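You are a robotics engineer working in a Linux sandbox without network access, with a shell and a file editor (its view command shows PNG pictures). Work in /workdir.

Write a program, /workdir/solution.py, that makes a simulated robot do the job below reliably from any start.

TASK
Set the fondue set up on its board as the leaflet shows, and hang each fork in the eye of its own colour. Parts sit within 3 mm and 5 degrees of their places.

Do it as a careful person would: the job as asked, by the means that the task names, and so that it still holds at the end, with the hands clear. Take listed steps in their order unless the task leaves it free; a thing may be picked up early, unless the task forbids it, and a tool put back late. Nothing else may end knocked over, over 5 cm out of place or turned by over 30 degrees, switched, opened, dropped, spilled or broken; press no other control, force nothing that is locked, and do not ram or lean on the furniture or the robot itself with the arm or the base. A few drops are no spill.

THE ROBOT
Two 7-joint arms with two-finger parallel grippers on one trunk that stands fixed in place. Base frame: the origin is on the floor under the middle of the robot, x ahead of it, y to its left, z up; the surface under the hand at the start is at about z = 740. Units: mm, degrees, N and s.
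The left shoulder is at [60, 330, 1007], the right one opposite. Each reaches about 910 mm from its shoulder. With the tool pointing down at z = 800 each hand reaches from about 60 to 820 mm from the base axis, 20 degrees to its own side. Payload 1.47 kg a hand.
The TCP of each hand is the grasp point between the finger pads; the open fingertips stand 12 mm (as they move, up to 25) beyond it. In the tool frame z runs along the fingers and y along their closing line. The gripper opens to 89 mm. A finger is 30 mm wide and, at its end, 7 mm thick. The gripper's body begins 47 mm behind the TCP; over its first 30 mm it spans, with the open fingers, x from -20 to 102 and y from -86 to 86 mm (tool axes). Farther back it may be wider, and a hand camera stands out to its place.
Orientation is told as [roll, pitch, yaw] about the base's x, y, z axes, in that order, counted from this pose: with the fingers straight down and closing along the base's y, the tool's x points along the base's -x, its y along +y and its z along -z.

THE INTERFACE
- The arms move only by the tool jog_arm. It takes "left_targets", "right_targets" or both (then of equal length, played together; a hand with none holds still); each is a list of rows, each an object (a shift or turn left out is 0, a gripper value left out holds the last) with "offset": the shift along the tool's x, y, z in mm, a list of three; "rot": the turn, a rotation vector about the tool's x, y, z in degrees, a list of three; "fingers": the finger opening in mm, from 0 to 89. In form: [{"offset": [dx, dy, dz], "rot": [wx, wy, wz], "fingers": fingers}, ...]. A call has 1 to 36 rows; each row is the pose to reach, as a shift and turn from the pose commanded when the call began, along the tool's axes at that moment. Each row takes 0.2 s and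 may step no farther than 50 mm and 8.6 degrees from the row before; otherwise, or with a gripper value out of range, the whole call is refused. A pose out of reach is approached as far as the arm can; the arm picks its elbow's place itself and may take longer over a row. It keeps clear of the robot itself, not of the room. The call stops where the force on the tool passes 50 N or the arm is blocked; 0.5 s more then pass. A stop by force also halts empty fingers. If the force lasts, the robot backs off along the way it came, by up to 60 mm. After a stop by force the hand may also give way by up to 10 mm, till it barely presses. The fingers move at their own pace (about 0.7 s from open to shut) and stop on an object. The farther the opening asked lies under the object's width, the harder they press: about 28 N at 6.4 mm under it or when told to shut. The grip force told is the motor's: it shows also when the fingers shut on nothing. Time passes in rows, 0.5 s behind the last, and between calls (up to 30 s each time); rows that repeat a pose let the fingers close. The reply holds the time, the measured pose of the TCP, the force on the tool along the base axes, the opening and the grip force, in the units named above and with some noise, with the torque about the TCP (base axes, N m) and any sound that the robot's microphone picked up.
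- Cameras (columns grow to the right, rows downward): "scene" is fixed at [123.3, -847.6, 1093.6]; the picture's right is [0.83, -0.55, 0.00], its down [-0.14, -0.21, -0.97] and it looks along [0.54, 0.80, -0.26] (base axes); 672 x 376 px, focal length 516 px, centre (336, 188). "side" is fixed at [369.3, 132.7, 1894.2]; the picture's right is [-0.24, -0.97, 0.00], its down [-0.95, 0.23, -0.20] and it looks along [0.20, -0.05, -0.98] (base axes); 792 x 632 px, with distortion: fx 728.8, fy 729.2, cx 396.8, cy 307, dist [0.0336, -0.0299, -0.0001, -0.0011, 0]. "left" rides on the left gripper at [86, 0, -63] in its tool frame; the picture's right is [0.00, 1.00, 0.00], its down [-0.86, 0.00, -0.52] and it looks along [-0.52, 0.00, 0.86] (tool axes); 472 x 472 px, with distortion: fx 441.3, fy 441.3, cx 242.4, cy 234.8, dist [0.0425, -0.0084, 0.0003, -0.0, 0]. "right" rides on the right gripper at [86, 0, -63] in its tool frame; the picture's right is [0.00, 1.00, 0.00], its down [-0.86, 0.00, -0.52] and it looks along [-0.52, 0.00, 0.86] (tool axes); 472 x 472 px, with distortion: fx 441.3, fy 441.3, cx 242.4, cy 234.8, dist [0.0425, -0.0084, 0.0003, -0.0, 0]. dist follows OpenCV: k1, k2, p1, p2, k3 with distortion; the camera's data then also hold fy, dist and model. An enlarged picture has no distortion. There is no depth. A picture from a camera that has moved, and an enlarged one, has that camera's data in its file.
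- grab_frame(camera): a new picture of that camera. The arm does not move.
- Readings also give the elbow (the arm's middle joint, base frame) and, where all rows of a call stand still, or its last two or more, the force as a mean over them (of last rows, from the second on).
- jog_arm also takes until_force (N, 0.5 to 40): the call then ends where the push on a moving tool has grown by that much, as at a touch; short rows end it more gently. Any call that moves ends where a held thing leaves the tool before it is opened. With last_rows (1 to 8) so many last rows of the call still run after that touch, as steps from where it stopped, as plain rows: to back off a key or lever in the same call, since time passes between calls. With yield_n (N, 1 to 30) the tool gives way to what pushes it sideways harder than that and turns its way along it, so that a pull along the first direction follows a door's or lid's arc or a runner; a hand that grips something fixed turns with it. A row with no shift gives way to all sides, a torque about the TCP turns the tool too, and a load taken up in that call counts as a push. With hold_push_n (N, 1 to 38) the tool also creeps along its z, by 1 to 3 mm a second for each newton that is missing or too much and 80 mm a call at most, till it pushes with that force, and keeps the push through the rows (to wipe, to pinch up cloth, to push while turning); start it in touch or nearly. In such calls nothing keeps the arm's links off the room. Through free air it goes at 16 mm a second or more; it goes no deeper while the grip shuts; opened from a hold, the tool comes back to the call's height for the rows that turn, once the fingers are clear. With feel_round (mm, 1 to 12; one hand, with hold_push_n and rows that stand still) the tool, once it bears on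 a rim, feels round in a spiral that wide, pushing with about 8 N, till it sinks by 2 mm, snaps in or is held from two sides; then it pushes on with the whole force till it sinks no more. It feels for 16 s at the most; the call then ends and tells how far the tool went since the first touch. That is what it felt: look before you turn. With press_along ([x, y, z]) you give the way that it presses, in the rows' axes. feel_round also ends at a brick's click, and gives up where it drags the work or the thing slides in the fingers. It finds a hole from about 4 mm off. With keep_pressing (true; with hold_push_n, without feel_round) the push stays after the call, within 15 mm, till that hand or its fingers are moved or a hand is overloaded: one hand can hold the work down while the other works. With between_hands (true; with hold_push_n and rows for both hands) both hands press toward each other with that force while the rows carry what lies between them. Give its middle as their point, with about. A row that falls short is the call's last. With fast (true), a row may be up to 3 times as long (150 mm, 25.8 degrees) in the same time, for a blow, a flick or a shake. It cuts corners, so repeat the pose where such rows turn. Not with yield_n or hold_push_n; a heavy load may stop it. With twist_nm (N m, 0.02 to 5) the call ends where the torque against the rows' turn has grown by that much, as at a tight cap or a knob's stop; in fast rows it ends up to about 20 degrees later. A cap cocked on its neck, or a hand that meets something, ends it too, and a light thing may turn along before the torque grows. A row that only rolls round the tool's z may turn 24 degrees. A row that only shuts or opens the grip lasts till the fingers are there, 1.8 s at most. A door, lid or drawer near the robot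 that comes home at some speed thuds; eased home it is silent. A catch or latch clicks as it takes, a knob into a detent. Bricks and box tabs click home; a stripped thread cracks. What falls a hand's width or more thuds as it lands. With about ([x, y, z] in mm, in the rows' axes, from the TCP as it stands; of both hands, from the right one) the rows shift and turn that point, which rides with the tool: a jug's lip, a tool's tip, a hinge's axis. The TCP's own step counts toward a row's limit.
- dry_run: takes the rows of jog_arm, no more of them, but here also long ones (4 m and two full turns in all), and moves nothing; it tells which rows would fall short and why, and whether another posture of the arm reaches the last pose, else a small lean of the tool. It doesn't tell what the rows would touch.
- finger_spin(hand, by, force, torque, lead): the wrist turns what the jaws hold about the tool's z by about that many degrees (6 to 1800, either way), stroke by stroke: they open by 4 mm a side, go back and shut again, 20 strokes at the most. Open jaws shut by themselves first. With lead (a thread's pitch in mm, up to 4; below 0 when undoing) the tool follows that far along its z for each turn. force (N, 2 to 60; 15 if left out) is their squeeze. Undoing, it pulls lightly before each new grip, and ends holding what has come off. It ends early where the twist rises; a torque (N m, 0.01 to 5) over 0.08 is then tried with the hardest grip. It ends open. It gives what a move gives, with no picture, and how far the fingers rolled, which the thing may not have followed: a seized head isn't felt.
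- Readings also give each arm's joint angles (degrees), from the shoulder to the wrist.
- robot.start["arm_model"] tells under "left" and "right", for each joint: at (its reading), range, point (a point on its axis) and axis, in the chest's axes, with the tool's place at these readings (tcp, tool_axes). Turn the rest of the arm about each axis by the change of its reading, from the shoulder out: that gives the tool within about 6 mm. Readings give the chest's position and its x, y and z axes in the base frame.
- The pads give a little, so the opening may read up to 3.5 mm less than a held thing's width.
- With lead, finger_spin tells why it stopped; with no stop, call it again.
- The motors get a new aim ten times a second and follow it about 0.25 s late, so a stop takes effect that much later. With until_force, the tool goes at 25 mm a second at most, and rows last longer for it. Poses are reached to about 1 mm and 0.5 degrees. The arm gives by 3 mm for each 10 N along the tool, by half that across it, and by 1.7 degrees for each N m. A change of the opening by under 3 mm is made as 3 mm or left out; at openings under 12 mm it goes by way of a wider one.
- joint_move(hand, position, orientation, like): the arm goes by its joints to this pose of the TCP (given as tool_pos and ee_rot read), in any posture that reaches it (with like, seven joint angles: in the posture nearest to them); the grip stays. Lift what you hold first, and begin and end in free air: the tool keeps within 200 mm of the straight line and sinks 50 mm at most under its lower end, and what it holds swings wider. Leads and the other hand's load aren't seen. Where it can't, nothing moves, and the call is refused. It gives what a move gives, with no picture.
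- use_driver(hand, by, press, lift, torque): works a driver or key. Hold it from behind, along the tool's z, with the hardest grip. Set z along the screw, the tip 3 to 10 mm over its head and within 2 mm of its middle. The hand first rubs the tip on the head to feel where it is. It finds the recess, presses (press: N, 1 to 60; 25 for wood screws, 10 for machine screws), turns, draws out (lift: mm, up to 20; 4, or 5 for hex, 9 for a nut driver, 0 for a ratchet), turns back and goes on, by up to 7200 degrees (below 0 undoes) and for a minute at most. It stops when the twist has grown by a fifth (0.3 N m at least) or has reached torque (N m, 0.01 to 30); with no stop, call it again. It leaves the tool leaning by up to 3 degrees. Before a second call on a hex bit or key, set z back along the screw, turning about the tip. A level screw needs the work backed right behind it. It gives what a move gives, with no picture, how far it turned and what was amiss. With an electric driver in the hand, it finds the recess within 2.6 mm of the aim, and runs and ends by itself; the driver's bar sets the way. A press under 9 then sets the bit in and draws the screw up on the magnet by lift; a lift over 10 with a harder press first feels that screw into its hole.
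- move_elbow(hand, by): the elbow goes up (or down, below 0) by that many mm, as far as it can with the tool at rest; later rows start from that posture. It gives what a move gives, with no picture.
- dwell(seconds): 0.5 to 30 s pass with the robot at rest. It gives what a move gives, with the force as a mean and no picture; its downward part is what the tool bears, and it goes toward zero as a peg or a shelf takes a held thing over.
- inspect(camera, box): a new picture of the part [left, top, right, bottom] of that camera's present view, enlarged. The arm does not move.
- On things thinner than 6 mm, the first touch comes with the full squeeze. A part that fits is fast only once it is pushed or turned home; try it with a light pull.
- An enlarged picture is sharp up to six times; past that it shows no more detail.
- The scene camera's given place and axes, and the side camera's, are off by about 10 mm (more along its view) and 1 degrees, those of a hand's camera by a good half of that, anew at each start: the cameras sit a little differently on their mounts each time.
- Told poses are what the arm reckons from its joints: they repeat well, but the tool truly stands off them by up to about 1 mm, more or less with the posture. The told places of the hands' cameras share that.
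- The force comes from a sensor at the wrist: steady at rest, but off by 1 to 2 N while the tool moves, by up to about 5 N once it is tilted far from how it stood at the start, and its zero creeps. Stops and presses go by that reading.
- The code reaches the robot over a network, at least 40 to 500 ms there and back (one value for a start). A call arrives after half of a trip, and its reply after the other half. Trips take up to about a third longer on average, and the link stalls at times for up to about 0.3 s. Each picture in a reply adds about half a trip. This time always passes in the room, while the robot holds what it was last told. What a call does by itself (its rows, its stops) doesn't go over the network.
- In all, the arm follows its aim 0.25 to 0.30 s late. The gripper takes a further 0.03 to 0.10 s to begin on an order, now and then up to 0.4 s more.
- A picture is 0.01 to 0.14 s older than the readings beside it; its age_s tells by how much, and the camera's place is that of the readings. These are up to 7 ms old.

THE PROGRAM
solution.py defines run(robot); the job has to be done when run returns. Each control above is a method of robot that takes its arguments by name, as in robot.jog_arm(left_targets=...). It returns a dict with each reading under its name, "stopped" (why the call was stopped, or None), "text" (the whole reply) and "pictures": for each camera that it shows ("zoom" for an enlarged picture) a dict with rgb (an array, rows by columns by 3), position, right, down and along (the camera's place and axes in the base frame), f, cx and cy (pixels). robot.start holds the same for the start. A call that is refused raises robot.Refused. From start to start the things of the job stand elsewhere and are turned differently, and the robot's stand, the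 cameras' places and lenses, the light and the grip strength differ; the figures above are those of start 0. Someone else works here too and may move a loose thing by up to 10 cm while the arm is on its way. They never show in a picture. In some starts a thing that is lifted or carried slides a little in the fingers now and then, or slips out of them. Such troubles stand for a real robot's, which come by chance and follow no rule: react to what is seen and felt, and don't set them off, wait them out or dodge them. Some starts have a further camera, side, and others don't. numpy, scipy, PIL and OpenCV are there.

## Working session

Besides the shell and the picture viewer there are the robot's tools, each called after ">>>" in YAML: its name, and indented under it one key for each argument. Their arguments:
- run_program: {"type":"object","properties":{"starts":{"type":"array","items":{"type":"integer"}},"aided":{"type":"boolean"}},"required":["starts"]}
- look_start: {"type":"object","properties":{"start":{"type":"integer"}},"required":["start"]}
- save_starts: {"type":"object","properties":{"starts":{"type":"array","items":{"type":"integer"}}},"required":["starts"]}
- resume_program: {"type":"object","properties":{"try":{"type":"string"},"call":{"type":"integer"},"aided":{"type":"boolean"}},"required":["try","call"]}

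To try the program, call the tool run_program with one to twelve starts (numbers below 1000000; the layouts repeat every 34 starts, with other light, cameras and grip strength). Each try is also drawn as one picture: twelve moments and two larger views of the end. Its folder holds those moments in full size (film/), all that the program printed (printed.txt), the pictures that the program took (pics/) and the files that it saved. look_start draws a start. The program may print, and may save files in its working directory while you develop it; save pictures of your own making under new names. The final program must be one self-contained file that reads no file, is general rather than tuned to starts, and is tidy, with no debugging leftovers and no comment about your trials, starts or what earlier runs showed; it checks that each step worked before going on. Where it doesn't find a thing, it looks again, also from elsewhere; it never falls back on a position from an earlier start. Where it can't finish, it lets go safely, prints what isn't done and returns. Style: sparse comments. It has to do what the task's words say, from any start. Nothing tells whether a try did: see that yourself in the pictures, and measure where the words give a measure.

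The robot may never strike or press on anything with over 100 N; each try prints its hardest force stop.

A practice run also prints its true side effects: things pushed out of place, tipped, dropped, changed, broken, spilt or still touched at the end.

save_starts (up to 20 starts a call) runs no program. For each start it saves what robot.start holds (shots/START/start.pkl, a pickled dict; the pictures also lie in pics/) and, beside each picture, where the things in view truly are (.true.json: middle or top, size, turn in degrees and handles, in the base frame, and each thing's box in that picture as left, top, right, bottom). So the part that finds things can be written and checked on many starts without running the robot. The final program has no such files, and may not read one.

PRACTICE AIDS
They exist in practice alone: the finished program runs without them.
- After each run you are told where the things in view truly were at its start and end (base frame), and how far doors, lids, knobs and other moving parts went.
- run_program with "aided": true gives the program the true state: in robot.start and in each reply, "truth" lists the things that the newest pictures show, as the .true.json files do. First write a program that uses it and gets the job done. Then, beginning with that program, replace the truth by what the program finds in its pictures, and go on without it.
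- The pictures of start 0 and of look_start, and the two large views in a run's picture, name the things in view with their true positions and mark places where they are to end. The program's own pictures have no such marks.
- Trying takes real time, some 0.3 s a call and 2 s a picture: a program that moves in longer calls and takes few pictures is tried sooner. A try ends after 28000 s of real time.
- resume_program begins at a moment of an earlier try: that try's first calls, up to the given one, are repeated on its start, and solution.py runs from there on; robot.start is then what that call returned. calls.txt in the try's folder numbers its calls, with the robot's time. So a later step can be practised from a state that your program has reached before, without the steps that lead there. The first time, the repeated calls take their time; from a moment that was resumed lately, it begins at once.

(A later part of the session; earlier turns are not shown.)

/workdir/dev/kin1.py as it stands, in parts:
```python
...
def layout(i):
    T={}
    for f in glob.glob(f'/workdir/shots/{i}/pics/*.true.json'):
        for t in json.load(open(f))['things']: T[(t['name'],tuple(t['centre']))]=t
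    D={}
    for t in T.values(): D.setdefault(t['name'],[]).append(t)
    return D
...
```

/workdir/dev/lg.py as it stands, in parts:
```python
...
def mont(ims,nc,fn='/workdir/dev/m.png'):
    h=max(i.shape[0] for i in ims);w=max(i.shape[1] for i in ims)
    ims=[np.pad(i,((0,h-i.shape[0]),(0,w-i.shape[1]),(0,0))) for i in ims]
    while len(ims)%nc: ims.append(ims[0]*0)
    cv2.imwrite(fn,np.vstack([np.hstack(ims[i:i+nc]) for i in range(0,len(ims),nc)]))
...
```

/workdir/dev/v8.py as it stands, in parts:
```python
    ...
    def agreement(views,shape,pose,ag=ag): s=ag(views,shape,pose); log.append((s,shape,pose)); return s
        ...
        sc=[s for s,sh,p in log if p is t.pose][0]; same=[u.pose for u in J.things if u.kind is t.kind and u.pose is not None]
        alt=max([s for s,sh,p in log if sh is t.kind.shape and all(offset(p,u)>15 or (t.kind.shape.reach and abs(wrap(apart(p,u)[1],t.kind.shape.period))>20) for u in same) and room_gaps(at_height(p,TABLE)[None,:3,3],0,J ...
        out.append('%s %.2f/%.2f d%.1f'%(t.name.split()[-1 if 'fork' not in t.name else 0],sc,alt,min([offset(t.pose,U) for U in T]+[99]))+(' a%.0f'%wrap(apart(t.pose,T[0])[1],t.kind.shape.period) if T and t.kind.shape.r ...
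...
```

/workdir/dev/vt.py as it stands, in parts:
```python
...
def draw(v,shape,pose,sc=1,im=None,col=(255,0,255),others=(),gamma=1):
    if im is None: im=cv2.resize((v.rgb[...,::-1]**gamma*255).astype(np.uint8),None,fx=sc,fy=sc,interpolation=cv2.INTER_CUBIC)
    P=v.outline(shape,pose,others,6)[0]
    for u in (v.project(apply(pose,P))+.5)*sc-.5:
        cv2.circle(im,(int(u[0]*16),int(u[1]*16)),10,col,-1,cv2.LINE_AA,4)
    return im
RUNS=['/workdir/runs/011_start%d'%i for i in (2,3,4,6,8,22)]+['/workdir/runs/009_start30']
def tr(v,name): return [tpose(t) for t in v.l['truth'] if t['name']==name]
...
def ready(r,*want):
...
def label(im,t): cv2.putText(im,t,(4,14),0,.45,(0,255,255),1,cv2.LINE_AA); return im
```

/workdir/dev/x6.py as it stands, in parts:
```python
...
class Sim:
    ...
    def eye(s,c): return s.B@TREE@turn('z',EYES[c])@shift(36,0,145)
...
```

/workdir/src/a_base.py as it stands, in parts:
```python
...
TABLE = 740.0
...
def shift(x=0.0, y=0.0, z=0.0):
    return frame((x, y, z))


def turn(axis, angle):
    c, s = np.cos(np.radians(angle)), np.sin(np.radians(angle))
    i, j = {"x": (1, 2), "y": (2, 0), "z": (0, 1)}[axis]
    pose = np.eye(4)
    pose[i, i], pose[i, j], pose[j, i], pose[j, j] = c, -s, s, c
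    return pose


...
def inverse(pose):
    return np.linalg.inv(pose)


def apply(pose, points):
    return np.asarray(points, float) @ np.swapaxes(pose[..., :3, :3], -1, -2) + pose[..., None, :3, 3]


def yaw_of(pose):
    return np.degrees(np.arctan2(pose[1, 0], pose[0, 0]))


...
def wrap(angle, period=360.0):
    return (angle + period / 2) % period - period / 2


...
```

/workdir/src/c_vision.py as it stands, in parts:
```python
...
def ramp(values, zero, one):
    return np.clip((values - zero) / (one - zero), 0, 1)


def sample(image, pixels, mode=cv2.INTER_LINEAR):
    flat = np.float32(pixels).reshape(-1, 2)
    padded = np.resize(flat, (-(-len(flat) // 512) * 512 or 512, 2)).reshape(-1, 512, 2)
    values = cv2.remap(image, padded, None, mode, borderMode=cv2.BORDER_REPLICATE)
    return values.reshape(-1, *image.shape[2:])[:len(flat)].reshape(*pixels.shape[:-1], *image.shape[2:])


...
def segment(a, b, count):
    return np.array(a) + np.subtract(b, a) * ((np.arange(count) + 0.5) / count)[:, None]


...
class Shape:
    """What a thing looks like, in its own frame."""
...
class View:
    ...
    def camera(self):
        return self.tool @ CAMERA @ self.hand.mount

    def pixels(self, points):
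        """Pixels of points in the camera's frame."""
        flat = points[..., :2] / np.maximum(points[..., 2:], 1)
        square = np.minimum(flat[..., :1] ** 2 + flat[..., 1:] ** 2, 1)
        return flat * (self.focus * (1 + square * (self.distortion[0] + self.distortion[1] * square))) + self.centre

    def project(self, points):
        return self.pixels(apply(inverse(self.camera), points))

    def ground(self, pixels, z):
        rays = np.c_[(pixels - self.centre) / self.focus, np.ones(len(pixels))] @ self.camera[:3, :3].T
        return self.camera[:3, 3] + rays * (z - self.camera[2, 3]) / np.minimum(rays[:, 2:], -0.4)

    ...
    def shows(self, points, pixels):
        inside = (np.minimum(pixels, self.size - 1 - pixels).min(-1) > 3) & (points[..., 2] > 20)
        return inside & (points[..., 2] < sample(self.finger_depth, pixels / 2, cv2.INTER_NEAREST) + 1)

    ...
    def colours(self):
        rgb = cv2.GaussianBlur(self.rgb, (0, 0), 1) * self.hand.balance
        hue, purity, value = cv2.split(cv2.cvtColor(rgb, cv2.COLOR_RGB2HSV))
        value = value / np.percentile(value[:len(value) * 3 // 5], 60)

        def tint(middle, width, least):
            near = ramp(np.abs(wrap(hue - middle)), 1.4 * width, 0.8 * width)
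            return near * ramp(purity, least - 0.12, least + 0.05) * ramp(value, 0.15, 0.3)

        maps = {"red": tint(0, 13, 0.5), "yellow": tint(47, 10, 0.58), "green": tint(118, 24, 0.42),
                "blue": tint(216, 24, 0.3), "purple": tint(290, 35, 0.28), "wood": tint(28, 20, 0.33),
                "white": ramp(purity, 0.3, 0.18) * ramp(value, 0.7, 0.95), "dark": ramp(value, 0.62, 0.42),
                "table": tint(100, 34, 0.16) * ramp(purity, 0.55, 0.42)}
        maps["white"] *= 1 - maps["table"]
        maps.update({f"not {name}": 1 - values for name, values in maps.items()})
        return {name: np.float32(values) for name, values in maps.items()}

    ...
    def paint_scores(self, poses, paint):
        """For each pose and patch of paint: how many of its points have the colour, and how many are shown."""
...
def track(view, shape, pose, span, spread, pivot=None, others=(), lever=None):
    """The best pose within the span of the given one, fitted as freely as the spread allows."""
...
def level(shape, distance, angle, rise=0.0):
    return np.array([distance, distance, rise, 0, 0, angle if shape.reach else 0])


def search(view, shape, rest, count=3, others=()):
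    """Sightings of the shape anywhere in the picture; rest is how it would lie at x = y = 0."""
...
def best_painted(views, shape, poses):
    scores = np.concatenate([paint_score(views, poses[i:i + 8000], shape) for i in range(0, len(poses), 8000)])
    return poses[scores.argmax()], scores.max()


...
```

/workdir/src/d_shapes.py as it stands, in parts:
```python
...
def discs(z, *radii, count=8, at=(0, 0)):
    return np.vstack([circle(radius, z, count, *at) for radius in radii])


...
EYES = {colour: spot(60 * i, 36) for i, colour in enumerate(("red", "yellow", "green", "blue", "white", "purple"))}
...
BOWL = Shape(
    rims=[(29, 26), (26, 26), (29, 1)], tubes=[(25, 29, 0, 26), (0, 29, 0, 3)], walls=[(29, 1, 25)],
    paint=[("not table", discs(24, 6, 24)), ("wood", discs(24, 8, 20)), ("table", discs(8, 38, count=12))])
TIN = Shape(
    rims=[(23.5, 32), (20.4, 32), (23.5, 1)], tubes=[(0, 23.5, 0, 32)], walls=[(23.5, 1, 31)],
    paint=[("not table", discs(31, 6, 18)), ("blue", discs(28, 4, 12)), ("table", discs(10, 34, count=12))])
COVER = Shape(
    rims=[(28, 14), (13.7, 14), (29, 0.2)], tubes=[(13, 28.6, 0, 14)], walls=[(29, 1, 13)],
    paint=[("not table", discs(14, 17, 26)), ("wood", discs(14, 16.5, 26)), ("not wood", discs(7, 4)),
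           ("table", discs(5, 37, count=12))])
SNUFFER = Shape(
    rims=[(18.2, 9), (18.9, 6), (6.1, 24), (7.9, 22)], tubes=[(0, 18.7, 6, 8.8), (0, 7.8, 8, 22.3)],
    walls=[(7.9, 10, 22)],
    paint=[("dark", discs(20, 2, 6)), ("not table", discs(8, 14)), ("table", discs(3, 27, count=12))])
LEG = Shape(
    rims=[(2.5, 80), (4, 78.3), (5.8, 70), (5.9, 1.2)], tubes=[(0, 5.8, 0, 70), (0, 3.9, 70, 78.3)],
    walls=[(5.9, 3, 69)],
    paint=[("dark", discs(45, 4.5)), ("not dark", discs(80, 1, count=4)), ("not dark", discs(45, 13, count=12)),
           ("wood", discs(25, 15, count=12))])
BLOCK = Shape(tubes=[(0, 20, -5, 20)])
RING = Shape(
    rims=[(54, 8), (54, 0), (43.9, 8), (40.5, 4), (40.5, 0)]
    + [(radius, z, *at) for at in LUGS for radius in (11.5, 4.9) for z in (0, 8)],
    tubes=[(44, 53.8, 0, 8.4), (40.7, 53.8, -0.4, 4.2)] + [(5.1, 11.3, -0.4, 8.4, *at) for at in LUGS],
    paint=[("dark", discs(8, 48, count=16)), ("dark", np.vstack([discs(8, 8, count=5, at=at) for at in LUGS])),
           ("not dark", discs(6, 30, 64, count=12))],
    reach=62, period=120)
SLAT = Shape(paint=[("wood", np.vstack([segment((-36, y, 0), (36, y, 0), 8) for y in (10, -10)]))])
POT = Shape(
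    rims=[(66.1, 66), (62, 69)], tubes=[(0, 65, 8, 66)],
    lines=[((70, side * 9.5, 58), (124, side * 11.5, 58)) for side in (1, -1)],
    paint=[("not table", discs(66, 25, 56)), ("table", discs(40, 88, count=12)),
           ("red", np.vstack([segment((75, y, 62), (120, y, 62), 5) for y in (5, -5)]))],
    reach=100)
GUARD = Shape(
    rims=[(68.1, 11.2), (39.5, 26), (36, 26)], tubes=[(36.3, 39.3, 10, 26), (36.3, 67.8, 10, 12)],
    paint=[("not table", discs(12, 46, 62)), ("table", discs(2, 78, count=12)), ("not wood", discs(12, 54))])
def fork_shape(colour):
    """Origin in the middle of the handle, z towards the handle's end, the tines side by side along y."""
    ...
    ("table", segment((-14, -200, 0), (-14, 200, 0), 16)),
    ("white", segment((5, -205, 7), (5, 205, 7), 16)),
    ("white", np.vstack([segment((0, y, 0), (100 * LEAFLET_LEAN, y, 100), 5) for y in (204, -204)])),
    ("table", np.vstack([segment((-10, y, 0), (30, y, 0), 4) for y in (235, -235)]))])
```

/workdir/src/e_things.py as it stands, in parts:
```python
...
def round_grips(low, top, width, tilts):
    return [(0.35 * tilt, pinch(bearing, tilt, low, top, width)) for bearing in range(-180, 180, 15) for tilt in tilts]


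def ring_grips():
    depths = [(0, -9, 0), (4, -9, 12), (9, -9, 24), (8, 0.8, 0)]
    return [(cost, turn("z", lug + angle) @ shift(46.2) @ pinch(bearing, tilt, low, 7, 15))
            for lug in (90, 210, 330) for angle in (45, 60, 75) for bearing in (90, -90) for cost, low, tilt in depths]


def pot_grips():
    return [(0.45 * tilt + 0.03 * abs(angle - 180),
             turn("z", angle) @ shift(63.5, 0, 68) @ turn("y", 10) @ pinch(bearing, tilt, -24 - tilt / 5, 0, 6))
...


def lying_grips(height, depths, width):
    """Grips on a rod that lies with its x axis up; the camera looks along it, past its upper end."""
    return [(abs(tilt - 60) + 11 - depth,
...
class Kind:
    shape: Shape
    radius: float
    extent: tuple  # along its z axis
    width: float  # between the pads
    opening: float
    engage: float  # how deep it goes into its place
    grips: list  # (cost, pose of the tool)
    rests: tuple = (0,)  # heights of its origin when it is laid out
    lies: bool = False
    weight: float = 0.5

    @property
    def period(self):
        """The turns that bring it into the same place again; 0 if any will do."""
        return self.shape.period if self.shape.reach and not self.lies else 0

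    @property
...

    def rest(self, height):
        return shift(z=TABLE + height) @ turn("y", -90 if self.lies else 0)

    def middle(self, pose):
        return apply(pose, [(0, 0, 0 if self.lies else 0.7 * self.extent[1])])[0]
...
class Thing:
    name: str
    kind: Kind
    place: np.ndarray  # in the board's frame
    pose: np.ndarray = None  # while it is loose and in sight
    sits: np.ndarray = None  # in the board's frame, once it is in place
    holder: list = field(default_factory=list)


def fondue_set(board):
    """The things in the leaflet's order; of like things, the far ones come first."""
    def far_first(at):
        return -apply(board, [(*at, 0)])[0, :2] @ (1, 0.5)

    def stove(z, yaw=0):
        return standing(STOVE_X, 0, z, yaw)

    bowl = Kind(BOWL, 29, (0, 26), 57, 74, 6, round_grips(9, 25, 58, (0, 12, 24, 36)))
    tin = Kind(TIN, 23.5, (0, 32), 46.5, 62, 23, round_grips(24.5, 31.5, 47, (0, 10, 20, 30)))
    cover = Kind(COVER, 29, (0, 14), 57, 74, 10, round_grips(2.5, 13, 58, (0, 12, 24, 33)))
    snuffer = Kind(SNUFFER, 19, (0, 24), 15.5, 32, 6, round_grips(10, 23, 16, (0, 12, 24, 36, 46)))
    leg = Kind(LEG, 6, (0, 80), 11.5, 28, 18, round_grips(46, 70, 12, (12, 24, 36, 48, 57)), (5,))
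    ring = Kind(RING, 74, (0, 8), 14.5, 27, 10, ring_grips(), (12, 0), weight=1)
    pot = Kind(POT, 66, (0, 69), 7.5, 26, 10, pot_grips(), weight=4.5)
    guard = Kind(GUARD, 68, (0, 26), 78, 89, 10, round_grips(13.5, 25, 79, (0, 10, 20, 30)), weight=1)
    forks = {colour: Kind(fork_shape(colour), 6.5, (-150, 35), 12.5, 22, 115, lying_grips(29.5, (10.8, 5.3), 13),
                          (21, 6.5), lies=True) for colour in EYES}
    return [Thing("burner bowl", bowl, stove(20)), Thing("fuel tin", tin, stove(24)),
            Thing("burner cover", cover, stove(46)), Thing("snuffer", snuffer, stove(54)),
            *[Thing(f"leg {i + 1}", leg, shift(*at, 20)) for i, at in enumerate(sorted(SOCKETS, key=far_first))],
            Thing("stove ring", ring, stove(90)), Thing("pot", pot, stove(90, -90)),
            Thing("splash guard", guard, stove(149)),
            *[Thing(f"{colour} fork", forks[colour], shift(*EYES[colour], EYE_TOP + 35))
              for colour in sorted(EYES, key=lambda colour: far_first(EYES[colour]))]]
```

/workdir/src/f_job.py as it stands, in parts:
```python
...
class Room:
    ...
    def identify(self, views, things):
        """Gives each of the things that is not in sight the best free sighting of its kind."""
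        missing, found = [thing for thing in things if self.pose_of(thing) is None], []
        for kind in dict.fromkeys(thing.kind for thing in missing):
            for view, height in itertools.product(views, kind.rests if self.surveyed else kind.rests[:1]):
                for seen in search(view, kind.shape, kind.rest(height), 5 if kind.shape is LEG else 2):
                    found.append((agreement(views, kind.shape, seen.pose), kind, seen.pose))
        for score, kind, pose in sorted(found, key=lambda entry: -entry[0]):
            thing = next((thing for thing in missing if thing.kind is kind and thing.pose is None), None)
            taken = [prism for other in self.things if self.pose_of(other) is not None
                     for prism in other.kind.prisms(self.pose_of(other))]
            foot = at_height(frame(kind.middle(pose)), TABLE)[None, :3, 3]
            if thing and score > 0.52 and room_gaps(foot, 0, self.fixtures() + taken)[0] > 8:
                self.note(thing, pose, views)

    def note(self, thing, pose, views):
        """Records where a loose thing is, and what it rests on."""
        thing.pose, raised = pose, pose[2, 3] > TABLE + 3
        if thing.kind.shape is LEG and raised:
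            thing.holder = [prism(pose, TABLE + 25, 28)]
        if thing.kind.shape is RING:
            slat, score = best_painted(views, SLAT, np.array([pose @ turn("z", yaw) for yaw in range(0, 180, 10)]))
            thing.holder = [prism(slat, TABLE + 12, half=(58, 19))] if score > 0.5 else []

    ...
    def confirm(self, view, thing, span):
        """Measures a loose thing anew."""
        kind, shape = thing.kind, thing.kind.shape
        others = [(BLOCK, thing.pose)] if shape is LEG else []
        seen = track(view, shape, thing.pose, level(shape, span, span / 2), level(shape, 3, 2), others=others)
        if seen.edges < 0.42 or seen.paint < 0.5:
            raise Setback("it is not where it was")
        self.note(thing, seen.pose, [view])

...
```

View /workdir/start0/pics/000_side.png

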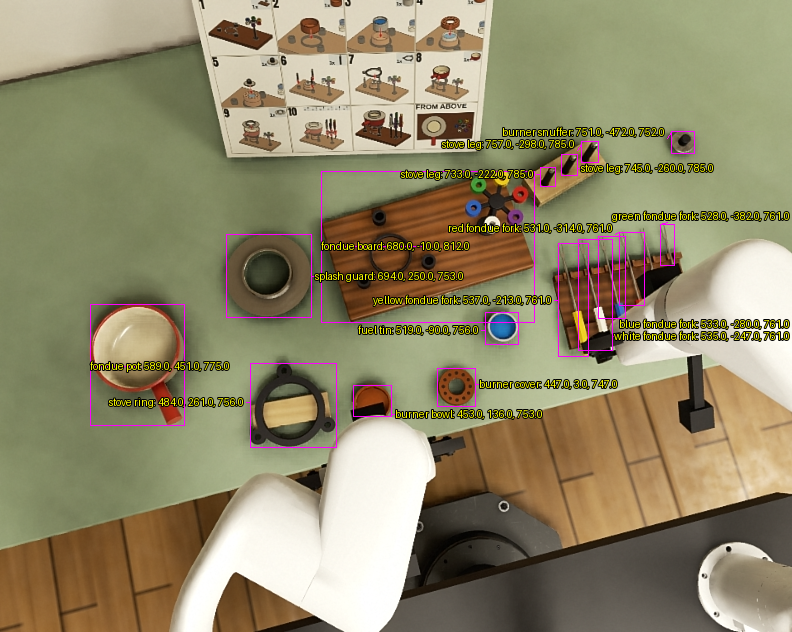

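```bash
cd /workdir/dev; cat > v10.py <<'E'
from vt import *
import collections
S=collections.defaultdict(list)
for r in RUNS:
    V=ready(r,'survey','look'); 
    for v in V:
        hsv=cv2.cvtColor(cv2.GaussianBlur(v.rgb,(0,0),1)*v.hand.balance,cv2.COLOR_RGB2HSV); hsv[...,2]/=np.percentile(hsv[:283,:,2],60)
        def add(n,T,P):
            seen=apply(inverse(v.camera)@T,P); u=v.pixels(seen); ok=v.shows(seen,u)
            if ok.all(): S[n+(' S' if v.tag=='survey' else ' L')].append(np.median(sample(hsv,u),0))
        for c in EYES:
            for T in tr(v,c+' fondue fork'):
                if T[2,3]<775: add(c,T,segment((0,0,-25),(0,0,25),7)); add('rack',T,segment((-12,14,-25),(-12,14,25),7))
        for T in tr(v,'stove ring'):
            if T[2,3]<760: add('slat',T,segment((-25,0,0),(25,0,0),7)); add('ringtable',T,segment((-10,32,-12),(10,32,-12),3))
        for T in tr(v,'stove leg'):
            if T[2,3]<750: add('block',T,discs(20,12,count=12))
        for T in tr(v,'fondue board'): add('board',T,segment((-240,-70,20),(0,-70,20),9))
        if v.tag=='survey': add('floor',np.eye(4),v.ground(np.array([(200,300),(240,300)]),0))
    del V
for n in sorted(S):
    a=np.array(S[n]); print('%-12s'%n,len(a),*[np.percentile(a[:,i],[2,15,50,85,98]) for i in range(3)])
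E
OMP_NUM_THREADS=1 python v10.py
```

```text
block L      32 [42.88 45.2  48.23 50.58 53.99] [0.39 0.42 0.44 0.49 0.51] [0.89 0.96 1.02 1.13 1.22]
block S      44 [41.64 42.74 45.71 50.15 52.3 ] [0.42 0.45 0.49 0.52 0.54] [0.78 0.9  1.06 1.14 1.22]
blue L       13 [215.23 216.19 217.1  217.79 218.07] [0.65 0.66 0.68 0.7  0.73] [0.58 0.64 1.05 1.22 1.29]
blue S       11 [212.52 213.34 215.23 217.24 217.69] [0.67 0.68 0.72 0.74 0.77] [0.8  0.98 1.12 1.3  1.35]
board S      5 [29.72 30.25 30.72 30.96 31.04] [0.64 0.67 0.73 0.74 0.75] [0.73 0.76 0.79 0.84 0.85]
floor S      56 [ 30.85  63.42  93.17  99.35 105.74] [0.2  0.22 0.26 0.4  0.71] [0.47 0.8  1.02 1.26 1.34]
green L      8 [109.46 112.73 114.13 115.45 115.75] [0.63 0.63 0.64 0.65 0.68] [0.71 0.91 0.92 0.95 0.98]
green S      10 [115.6  116.09 117.47 118.43 119.17] [0.52 0.56 0.61 0.63 0.63] [0.86 0.92 1.01 1.07 1.1 ]
rack L       59 [ 8.9  27.41 29.95 31.75 86.32] [0.4  0.74 0.79 0.83 0.89] [0.25 0.3  0.4  0.54 1.32]
rack S       57 [27.11 28.85 30.22 31.63 46.29] [0.41 0.55 0.63 0.7  0.8 ] [0.41 0.47 0.55 0.68 0.74]
red L        18 [ 4.29  5.29  6.46  7.17 23.3 ] [0.71 0.8  0.82 0.84 0.86] [0.86 0.96 1.19 1.31 1.44]
red S        11 [4.08 4.51 5.54 6.44 8.1 ] [0.7  0.75 0.81 0.84 0.88] [0.94 1.1  1.18 1.33 1.43]
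ringtable L  7 [ 96.16  97.23 103.92 109.16 112.11] [0.17 0.21 0.23 0.28 0.28] [0.58 0.89 0.97 1.11 1.32]
ringtable S  14 [ 93.7   97.57 100.53 103.94 108.16] [0.21 0.23 0.25 0.29 0.3 ] [0.58 0.68 0.89 0.99 1.12]
slat L       7 [51.04 53.09 59.59 61.67 61.81] [0.23 0.28 0.35 0.36 0.4 ] [1.1  1.27 1.4  1.77 1.81]
slat S       9 [48.52 51.   53.15 59.29 64.48] [0.3  0.33 0.39 0.43 0.44] [1.12 1.21 1.29 1.43 1.59]
white L      20 [ 55.34  71.41  83.46  91.88 104.76] [0.1  0.12 0.14 0.17 0.28] [1.07 1.31 1.45 1.66 1.87]
white S      12 [ 73.71  79.16  93.67 119.47 148.73] [0.08 0.08 0.1  0.15 0.16] [1.22 1.35 1.49 1.65 1.84]
yellow L     9 [48.91 49.29 53.49 56.34 56.8 ] [0.86 0.86 0.87 0.89 0.91] [1.16 1.19 1.28 1.52 1.72]
yellow S     11 [52.13 52.55 55.46 58.18 59.31] [0.77 0.8  0.84 0.91 0.92] [1.14 1.24 1.35 1.54 1.72]
```

```bash
cd /workdir; python - <<'E'
import re
p='src/c_vision.py'; s=open(p).read()
old=s[s.index('        def tint(middle'):s.index('        maps.update({f"not')]
new='''        def tint(middle, width, least, most=1.0):
            near = ramp(np.abs(wrap(hue - middle)), 1.4 * width, 0.8 * width) * ramp(value, 0.15, 0.3)
            return near * ramp(purity, least - 0.12, least + 0.05) * ramp(purity, most + 0.13, most)

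        maps = {"red": tint(3, 12, 0.52), "yellow": tint(54, 10, 0.68), "green": tint(118, 24, 0.45),
                "blue": tint(216, 24, 0.3), "purple": tint(290, 35, 0.28), "wood": tint(28, 20, 0.33),
                "pale": tint(52, 15, 0.26, 0.55) * ramp(value, 0.5, 0.8), "table": tint(102, 32, 0.16, 0.4),
                "paper": ramp(purity, 0.3, 0.18) * ramp(value, 0.7, 0.95), "dark": ramp(value, 0.62, 0.42),
                "white": ramp(purity, 0.23, 0.16) * ramp(value, 0.85, 1.15)}
        maps["paper"] *= 1 - maps["table"]
'''
s=s.replace(old,new); open(p,'w').write(s)
p='src/d_shapes.py'; s=open(p).read()
s=s.replace('("white", segment((5, -205','("paper", segment((5, -205').replace('("white", np.vstack([segment((0, y, 0), (100','("paper", np.vstack([segment((0, y, 0), (100')
s=s.replace('("wood", discs(25, 15, count=12))','("pale", discs(25, 15, count=12))').replace('SLAT = Shape(paint=[("wood"','SLAT = Shape(paint=[("pale"')
open(p,'w').write(s)
E
cd dev; cat > v9.py <<'E'
from vt import *
ims=[]
for r,i in ((RUNS[5],7),(RUNS[3],7),(RUNS[0],4),(RUNS[6],5),(RUNS[6],1)):
    v=ready(r,'survey')[i]
    ims.append((v.rgb[...,::-1]*255).astype(np.uint8))
    for c in ('yellow','white','pale','dark'): ims.append(label(cv2.cvtColor((v.colours[c]*255).astype(np.uint8),cv2.COLOR_GRAY2BGR),c))
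mont([cv2.resize(i,None,fx=.6,fy=.6,interpolation=cv2.INTER_AREA) for i in ims],5,'/workdir/dev/m1.png')
E
OMP_NUM_THREADS=1 python v9.py; python - <<'E'
import cv2,numpy as np,glob
ims=[cv2.resize(cv2.imread(f'/workdir/shots/{i}/pics/000_scene.png'),None,fx=.36,fy=.36,interpolation=cv2.INTER_AREA) for i in range(34)]
ims+= [ims[0]*0]*2
cv2.imwrite('m.png',np.vstack([np.hstack(ims[i:i+6]) for i in range(0,36,6)]))
E
```

```text
(no output)
```

View /workdir/dev/m1.png

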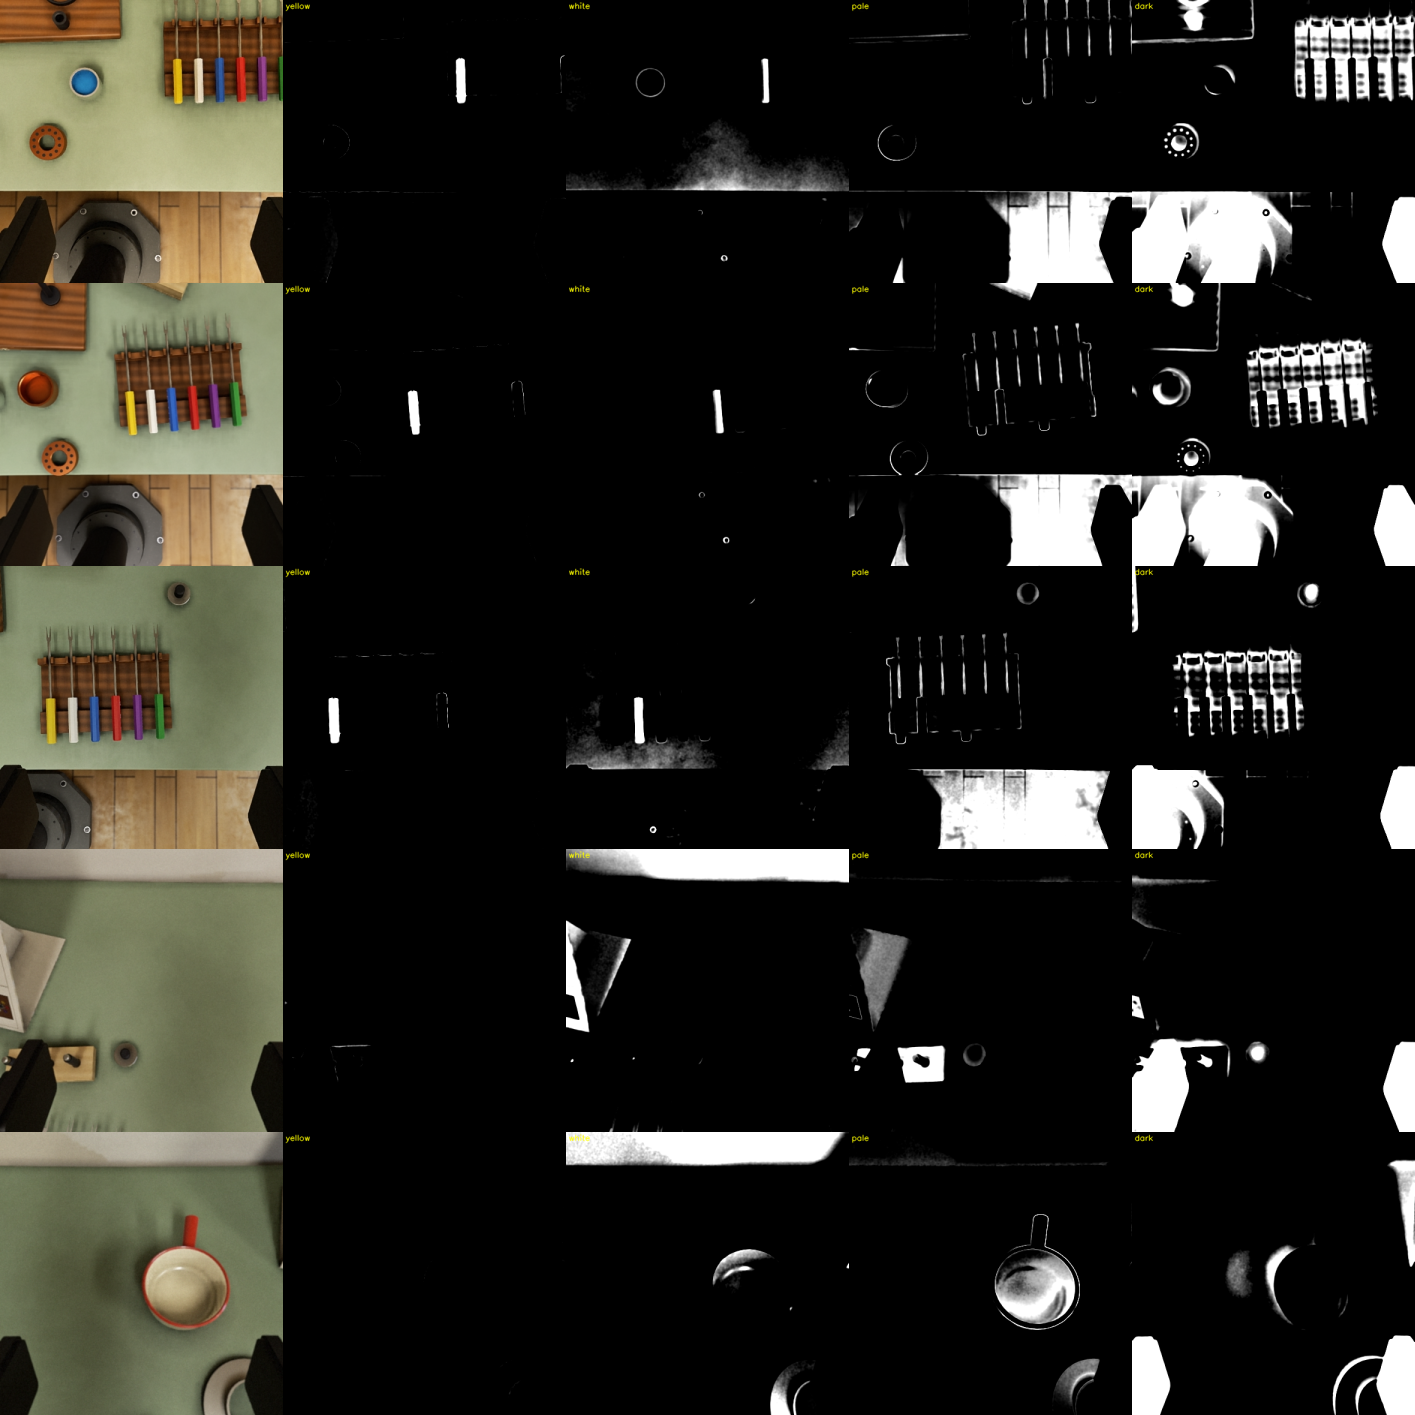

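View /workdir/dev/m.png

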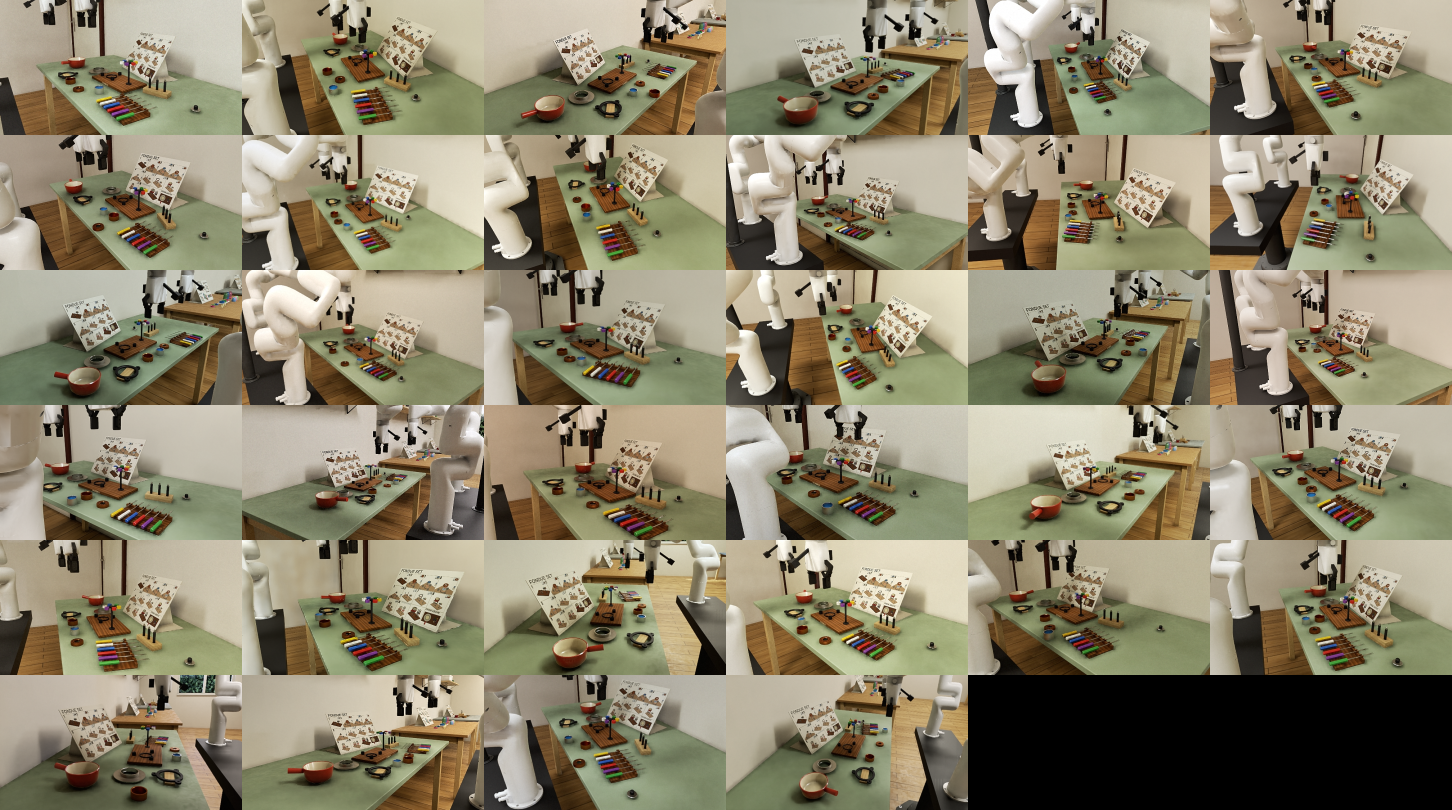

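```bash
cd /workdir/dev; cat > v11.py <<'E'
from vt import *
from kin1 import layout
np.set_printoptions(precision=0,suppress=True,linewidth=190)
import collections
S=collections.defaultdict(list)
for i in range(34):
    for n,ts in layout(i).items():
        for t in ts: S[n].append(t['centre'])
for n,a in S.items(): a=np.array(a); print('%-22s'%n,len(a),a.min(0),a.max(0))
for r in RUNS:
    V=ready(r,'survey'); out=[]
    for v in (V[0],V[3],V[4],V[7]):
        xs=np.arange(200,500,2.); y=v.camera[1,3]
        P=np.c_[xs,np.full(len(xs),y),np.full(len(xs),740)]; t=sample(v.colours['table'],v.project(P))
        out.append((int(y),xs[np.argmax(t>.5)]))
    print(r,out)
E
OMP_NUM_THREADS=1 python v11.py
```

```text
fondue board           34 [ 507. -107.  812.] [715. 100. 812.]
stove leg              102 [ 614. -418.  785.] [ 766. -132.  785.]
burner bowl            34 [ 338. -168.  753.] [536. 423. 753.]
fuel tin               34 [ 316. -307.  756.] [571. 143. 756.]
burner cover           34 [ 303. -231.  747.] [543.  59. 747.]
burner snuffer         34 [ 389. -596.  752.] [ 894. -232.  752.]
stove ring             34 [367. 151. 756.] [529. 350. 756.]
fondue pot             34 [494. 361. 775.] [833. 582. 775.]
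splash guard           34 [549. 168. 753.] [756. 380. 753.]
red fondue fork        34 [ 405. -477.  761.] [ 621. -221.  761.]
yellow fondue fork     34 [ 410. -375.  761.] [ 618. -119.  761.]
green fondue fork      34 [ 401. -545.  761.] [ 623. -288.  761.]
blue fondue fork       34 [ 407. -443.  761.] [ 620. -187.  761.]
white fondue fork      34 [ 408. -409.  761.] [ 619. -153.  761.]
/workdir/runs/011_start2 [(444, np.float64(384.0)), (154, np.float64(266.0)), (-449, np.float64(382.0)), (-159, np.float64(322.0))]
/workdir/runs/011_start3 [(447, np.float64(382.0)), (157, np.float64(270.0)), (-453, np.float64(382.0)), (-163, np.float64(230.0))]
/workdir/runs/011_start4 [(448, np.float64(282.0)), (159, np.float64(278.0)), (-457, np.float64(284.0)), (-166, np.float64(282.0))]
/workdir/runs/011_start6 [(451, np.float64(382.0)), (162, np.float64(296.0)), (-451, np.float64(382.0)), (-160, np.float64(200.0))]
/workdir/runs/011_start8 [(452, np.float64(332.0)), (162, np.float64(270.0)), (-448, np.float64(332.0)), (-158, np.float64(322.0))]
/workdir/runs/011_start22 [(449, np.float64(382.0)), (158, np.float64(256.0)), (-447, np.float64(382.0)), (-157, np.float64(200.0))]
/workdir/runs/009_start30 [(448, np.float64(284.0)), (158, np.float64(278.0)), (-445, np.float64(284.0)), (-155, np.float64(280.0))]
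```

```bash
cd /workdir; python - <<'E'
p='src/d_shapes.py'; s=open(p).read()
old=s[s.index('LEG = Shape('):s.index('RING = Shape(')]
new='''LEG = Shape(
    rims=[(2.5, 80), (4, 78.3), (5.8, 70), (5.9, 1.2)], tubes=[(0, 5.8, 0, 70), (0, 3.9, 70, 78.3)],
    walls=[(5.9, 3, 69)])
LEG_IN_BLOCK = Shape(
    rims=LEG.rims[:3], tubes=LEG.tubes, walls=[(5.9, 22, 69)],
    paint=[("dark", discs(45, 3)), ("dark", discs(27, 3)), ("not dark", discs(80, 1, count=4)),
           ("not dark", discs(45, 13, count=12)), ("pale", discs(21, 15, count=12))])
'''
s=s.replace(old,new); open(p,'w').write(s)

p='src/e_things.py'; s=open(p).read()
s=s.replace("    rests: tuple = (0,)  # heights of its origin when it is laid out\n","    rests: list  # (pose at x = y = 0, looks) for each way in which it may lie; the first is how it is laid out\n")
s=s.replace('''    def rest(self, height):
        return shift(z=TABLE + height) @ turn("y", -90 if self.lies else 0)

''','')
s=s.replace("    pose: np.ndarray = None  # while it is loose and in sight\n","    pose: np.ndarray = None  # while it is loose and in sight\n    looks: Shape = None  # as it lies there\n")
old=s[s.index('    bowl = Kind(BOWL'):s.index('    return [Thing("burner bowl"')]
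new='''    def upright(shape, *heights):
        return [(shift(z=TABLE + height), shape) for height in heights or (0,)]

    def fork(shape):
        rests = [(shift(z=TABLE + height) @ turn("y", -90), shape) for height in (21, 6.5)]
        return Kind(shape, 6.5, (-150, 35), 12.5, 22, 115, lying_grips(29.5, (10.8, 5.3), 13), rests, lies=True)

    bowl = Kind(BOWL, 29, (0, 26), 57, 74, 6, round_grips(9, 25, 58, (0, 12, 24, 36)), upright(BOWL))
    tin = Kind(TIN, 23.5, (0, 32), 46.5, 62, 23, round_grips(24.5, 31.5, 47, (0, 10, 20, 30)), upright(TIN))
    cover = Kind(COVER, 29, (0, 14), 57, 74, 10, round_grips(2.5, 13, 58, (0, 12, 24, 33)), upright(COVER))
    snuffer = Kind(SNUFFER, 19, (0, 24), 15.5, 32, 6, round_grips(10, 23, 16, (0, 12, 24, 36, 46)), upright(SNUFFER))
    leg = Kind(LEG, 6, (0, 80), 11.5, 28, 18, round_grips(46, 70, 12, (12, 24, 36, 48, 57)), upright(LEG_IN_BLOCK, 5))
    ring = Kind(RING, 74, (0, 8), 14.5, 27, 10, ring_grips(), upright(RING, 12, 0), weight=1)
    pot = Kind(POT, 66, (0, 69), 7.5, 26, 10, pot_grips(), upright(POT), weight=4.5)
    guard = Kind(GUARD, 68, (0, 26), 78, 89, 10, round_grips(13.5, 25, 79, (0, 10, 20, 30)), upright(GUARD), weight=1)
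    forks = {colour: fork(fork_shape(colour)) for colour in EYES}
'''
s=s.replace(old,new); open(p,'w').write(s)

p='src/f_job.py'; s=open(p).read()
s=s.replace('''            for view, height in itertools.product(views, kind.rests if self.surveyed else kind.rests[:1]):
                for seen in search(view, kind.shape, kind.rest(height), 5 if kind.shape is LEG else 2):
                    found.append((agreement(views, kind.shape, seen.pose), kind, seen.pose))
        for score, kind, pose in sorted(''','''            for view, (rest, looks) in itertools.product(views, kind.rests if self.surveyed else kind.rests[:1]):
                for seen in search(view, looks, rest, 5 if kind.shape is LEG else 2):
                    found.append((agreement(views, looks, seen.pose), kind, seen.pose, looks))
        for score, kind, pose, looks in sorted(''')
s=s.replace('''                self.note(thing, pose, views)

    def note(self, thing, pose, views):
        """Records where a loose thing is, and what it rests on."""
        thing.pose, raised = pose, pose[2, 3] > TABLE + 3
        if thing.kind.shape is LEG and raised:
''','''                thing.looks = looks
                self.note(thing, pose, views)

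    def note(self, thing, pose, views):
        """Records where a loose thing is, and what it rests on."""
        thing.pose = pose
        if thing.looks is LEG_IN_BLOCK:
''')
s=s.replace('''        kind, shape = thing.kind, thing.kind.shape
        others = [(BLOCK, thing.pose)] if shape is LEG else []
        seen = track(view, shape, thing.pose, level(shape, span, span / 2), level(shape, 3, 2), others=others)
''','''        shape = thing.looks
        seen = track(view, shape, thing.pose, level(shape, span, span / 2), level(shape, 3, 2))
''')
open(p,'w').write(s)
E
cd dev; sed -i 's/sh is t.kind.shape/sh is t.looks/' v8.py; time OMP_NUM_THREADS=1 python v8.py
```

```text
/workdir/runs/011_start2 1.1 24.6 leaflet [872.31 -70.41] 19 0.79
    bowl 0.88/0.72 d1.1 | tin 0.91/0.56 d1.7 | cover 0.99/0.70 d0.3 | snuffer 0.84/0.51 d1.5 | 1 0.71/0.62 d3.7 | 2 0.68/0.62 d0.9 | 3 0.68/0.62 d0.9 | ring 0.77/0.55 d2.1 a-0 slat -10 | pot 0.90/0.66 d0.8 a1 | guard 0.85/0.58 d2.7 | green 0.88/0.76 d0.7 a0 | yellow 0.89/0.77 d1.0 a0 | blue 0.90/0.78 d0.7 a0 | red 0.89/0.78 d0.8 a0 | white 0.87/0.76 d0.8 a0 | purple 0.90/0.75 d99.0
/workdir/runs/011_start3 1.0 25.1 leaflet [834.01 -60.42] 5 0.74
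    bowl 0.95/0.70 d1.0 | tin 1.00/0.59 d0.5 | cover 0.97/0.71 d0.6 | snuffer 0.87/0.48 d0.8 | 1 0.76/0.59 d0.7 | 2 0.71/0.59 d0.5 | 3 0.69/0.59 d0.4 | ring 0.78/0.57 d0.4 a0 slat -10 | pot 0.91/0.71 d0.7 a0 | guard 0.87/0.60 d0.6 | green 0.88/0.72 d0.4 a0 | yellow 0.90/0.80 d0.5 a0 | blue 0.90/0.77 d0.2 a0 | red 0.90/0.76 d0.4 a0 | white 0.87/0.75 d0.3 a0 | purple 0.90/0.73 d99.0
/workdir/runs/011_start4 1.0 22.5 leaflet [726.25  95.02] 1 0.74
    bowl 0.99/0.78 d0.3 | tin 0.91/0.72 d0.9 | cover 0.99/0.80 d0.7 | snuffer 0.87/0.54 d1.5 | 1 0.72/0.56 d1.7 | 2 0.72/0.56 d1.9 | 3 0.66/0.56 d0.6 | ring 0.71/0.47 d0.7 a0 slat -10 | pot 0.96/0.77 d0.9 a0 | guard 0.88/0.55 d0.1 | green 0.87/0.74 d0.6 a0 | yellow 0.89/0.74 d0.9 a0 | blue 0.89/0.76 d1.5 a0 | red 0.90/0.76 d2.0 a0 | white 0.88/0.79 d1.1 a0 | purple 0.89/0.75 d99.0
/workdir/runs/011_start6 1.0 25.6 leaflet [836.41 128.13] 3 0.69
    bowl 0.92/0.68 d2.0 | tin 0.93/0.59 d1.6 | cover 0.98/0.65 d1.0 | snuffer 0.86/0.54 d1.2 | 1 0.71/0.59 d1.3 | 2 0.69/0.59 d2.0 | 3 0.69/0.59 d1.4 | ring 0.78/0.53 d2.1 a0 slat -10 | pot 0.94/0.74 d0.5 a0 | guard 0.86/0.61 d1.0 | green 0.88/0.74 d0.4 a0 | yellow 0.88/0.74 d1.2 a0 | blue 0.88/0.76 d0.8 a0 | red 0.88/0.77 d0.3 a0 | white 0.86/0.74 d0.7 a0 | purple 0.88/0.78 d99.0
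/workdir/runs/011_start8 1.1 25.0 leaflet [796. -16.] -2 0.75
    bowl 0.96/0.77 d0.6 | tin 0.91/0.67 d0.1 | cover 1.00/0.77 d0.5 | snuffer 0.85/0.51 d1.3 | 1 0.76/0.58 d0.3 | 2 0.75/0.58 d0.5 | 3 0.72/0.58 d0.8 | ring 0.82/0.57 d1.5 a-1 slat -11 | pot 0.91/0.70 d0.7 a1 | guard 0.80/0.61 d1.9 | green 0.89/0.74 d0.3 a1 | yellow 0.89/0.77 d0.2 a0 | blue 0.89/0.76 d0.1 a0 | red 0.88/0.75 d0.3 a0 | white 0.87/0.73 d0.6 a0 | purple 0.89/0.75 d99.0
/workdir/runs/011_start22 1.0 29.2 leaflet [842.77   3.86] 3 0.76
    bowl 0.99/0.62 d1.0 | tin 0.92/0.74 d1.1 | cover 0.97/0.78 d2.1 | snuffer 0.86/0.64 d2.0 | 1 0.73/0.55 d1.2 | 2 0.73/0.55 d1.1 | 3 0.57/0.55 d99.0 | ring 0.77/0.55 d0.8 a0 slat 0 | pot 0.88/0.71 d0.9 a0 | guard 0.86/0.58 d1.4 | purple 0.90/0.80 d99.0 | white 0.86/0.76 d0.8 a0 | red 0.88/0.79 d0.7 a0 | blue 0.89/0.79 d0.7 a0 | yellow 0.88/0.79 d1.1 a1 | green 0.88/0.80 d0.8 a1
/workdir/runs/009_start30 1.2 28.6 leaflet [742.87 -16.25] -13 0.73
    bowl 0.97/0.76 d0.7 | tin 0.92/0.63 d0.5 | cover 0.97/0.78 d0.2 | snuffer 0.81/0.52 d1.5 | 1 0.69/0.58 d0.5 | 2 0.69/0.58 d0.9 | 3 0.66/0.58 d0.4 | ring 0.71/0.50 d0.7 a0 slat -10 | pot 0.93/0.68 d2.2 a0 | guard 0.81/0.61 d0.4 | green 0.89/0.74 d0.4 a0 | yellow 0.88/0.75 d1.1 a0 | blue 0.89/0.79 d0.9 a0 | red 0.89/0.81 d1.3 a0 | white 0.88/0.78 d1.0 a0 | purple 0.89/0.78 d99.0
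real	3m12.362s
user	3m12.366s
sys	0m3.242s
```

```bash
cd /workdir; python - <<'E'
p='src/d_shapes.py'; s=open(p).read()
old=s[s.index('SLAT = Shape'):s.index('POT = Shape(')]
new='''SLAT = Shape(paint=[(colour, np.vstack([segment((-34, y, 0), (34, y, 0), 8) for y in (side, -side)]))
                    for colour, side in (("pale", 13), ("not pale", 23))])
'''
s=s.replace(old,new); open(p,'w').write(s)
p='src/f_job.py'; s=open(p).read()
s=s.replace('for yaw in range(0, 180, 10)]))','for yaw in range(0, 180, 3)]))').replace('half=(58, 19))] if score > 0.5','half=(58, 19))] if score > 0.62')
open(p,'w').write(s)
E
cd dev; cat > v12.py <<'E'
from vt import *
ims=[]
for r in RUNS:
    V=ready(r,'survey')
    R=[T for v in V for T in tr(v,'stove ring')][0]; sl,sc=best_painted(V,SLAT,np.array([R@turn('z',y) for y in range(0,180,3)])); print('slat',wrap(yaw_of(sl)-yaw_of(R),180),sc)
    L={tuple(T[:3,3]):T for v in V for T in tr(v,'stove leg')}
    for T in L.values():
        h,c=np.sum([v.paint_scores(T[None],LEG_IN_BLOCK.paint) for v in V],0)
        print(r[-7:],T[:3,3],(h/np.maximum(c,.6)).ravel(),c.ravel(),[(i,round(float(s.edges),2),round(float(s.share),1)) for i,v in enumerate(V) for s in [track(v,LEG_IN_BLOCK,T,level(LEG,3,0),level(LEG,2,0))] if s.share>.2])
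    if '22' in r:
        for v in V[4:]:
            im=None
            for T in L.values(): im=draw(v,LEG_IN_BLOCK,T,1,im)
            ims.append(im)
mont(ims,4)
E
OMP_NUM_THREADS=1 python v12.py
```

```text
slat -3.0 0.9983948135375977
_start2 [ 758. -285.  745.] [1.   1.   0.89 0.69 0.84] [2. 2. 2. 2. 2.] [(5, 0.66, 1.0), (6, 0.43, 1.0)]
_start2 [ 755. -325.  745.] [1.   1.   1.   0.69 0.85] [2. 2. 2. 2. 2.] [(5, 0.51, 1.0), (6, 0.52, 1.0)]
_start2 [ 752. -365.  745.] [1.   1.   0.99 0.76 0.88] [1.5  2.   1.   1.5  1.75] [(5, 0.54, 1.0)]
slat 0.0 1.0
_start3 [ 722. -305.  745.] [1.   1.   0.88 0.75 0.87] [2. 2. 2. 2. 2.] [(5, 0.57, 1.0), (6, 0.53, 1.0)]
_start3 [ 717. -345.  745.] [1.   1.   0.97 0.75 0.83] [2. 2. 2. 2. 2.] [(5, 0.62, 1.0), (6, 0.49, 1.0)]
_start3 [ 713. -384.  745.] [1.   1.   0.97 0.89 0.9 ] [1.   1.   1.   1.   1.58] [(5, 0.62, 1.0)]
slat 0.0 1.0
_start4 [ 653. -138.  745.] [0.81 0.95 1.   0.86 0.93] [2. 2. 1. 2. 2.] [(6, 0.55, 1.0), (7, 0.83, 0.3)]
_start4 [ 661. -177.  745.] [0.93 0.98 1.   0.92 0.92] [2.   2.   1.   1.67 2.  ] [(6, 0.56, 1.0)]
_start4 [ 670. -216.  745.] [1.   0.94 1.   0.89 0.93] [1.25 2.   1.   1.5  2.33] [(6, 0.54, 1.0)]
slat 0.0 1.0
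_start6 [ 742. -132.  745.] [1.   1.   1.   0.93 0.83] [1. 1. 1. 1. 1.] [(6, 0.47, 1.0)]
_start6 [ 726. -169.  745.] [1.   1.   1.   0.97 0.83] [1. 1. 1. 1. 1.] [(6, 0.46, 1.0)]
_start6 [ 710. -205.  745.] [1.   1.   1.   0.9  0.85] [2.   2.   1.   1.58 2.17] [(6, 0.46, 1.0)]
slat 0.0 0.9995772540569305
_start8 [ 677. -316.  745.] [1.   1.   0.99 0.75 0.83] [3.75 4.   2.   3.5  4.  ] [(4, 0.69, 0.7), (5, 0.6, 1.0), (6, 0.42, 1.0)]
_start8 [ 679. -356.  745.] [1.   1.   0.94 0.79 0.85] [3.12 4.   1.   2.83 3.67] [(4, 0.73, 0.3), (5, 0.59, 1.0)]
_start8 [ 681. -396.  745.] [0.95 1.   0.95 0.91 0.91] [2. 2. 1. 2. 2.] [(4, 0.79, 0.3), (5, 0.52, 1.0)]
slat 3.0 0.952430784702301
start22 [ 766. -170.  745.] [1.   1.   1.   0.77 0.89] [1. 1. 1. 1. 1.] [(6, 0.59, 1.0)]
start22 [ 764. -210.  745.] [1.   1.   1.   0.7  0.84] [2.   2.   1.   1.75 2.  ] [(5, 0.72, 0.3), (6, 0.5, 1.0)]
start22 [ 762. -249.  745.] [1.   1.   0.95 0.69 0.86] [2. 2. 2. 2. 2.] [(5, 0.5, 1.0), (6, 0.45, 1.0)]
slat 0.0 0.9970149260300856
start30 [ 634. -241.  745.] [1.   1.   0.86 0.79 0.84] [3.   3.   2.   2.83 3.  ] [(4, 0.82, 0.2), (6, 0.49, 1.0), (7, 0.5, 1.0)]
start30 [ 636. -281.  745.] [1.   1.   0.98 0.75 0.85] [3.   3.   3.   3.   3.17] [(4, 0.62, 1.0), (6, 0.43, 1.0), (7, 0.43, 1.0)]
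start30 [ 638. -321.  745.] [1.   1.   0.99 0.81 0.84] [3.   3.   3.   3.   3.25] [(4, 0.63, 1.0), (5, 0.56, 1.0), (7, 0.52, 1.0)]
```

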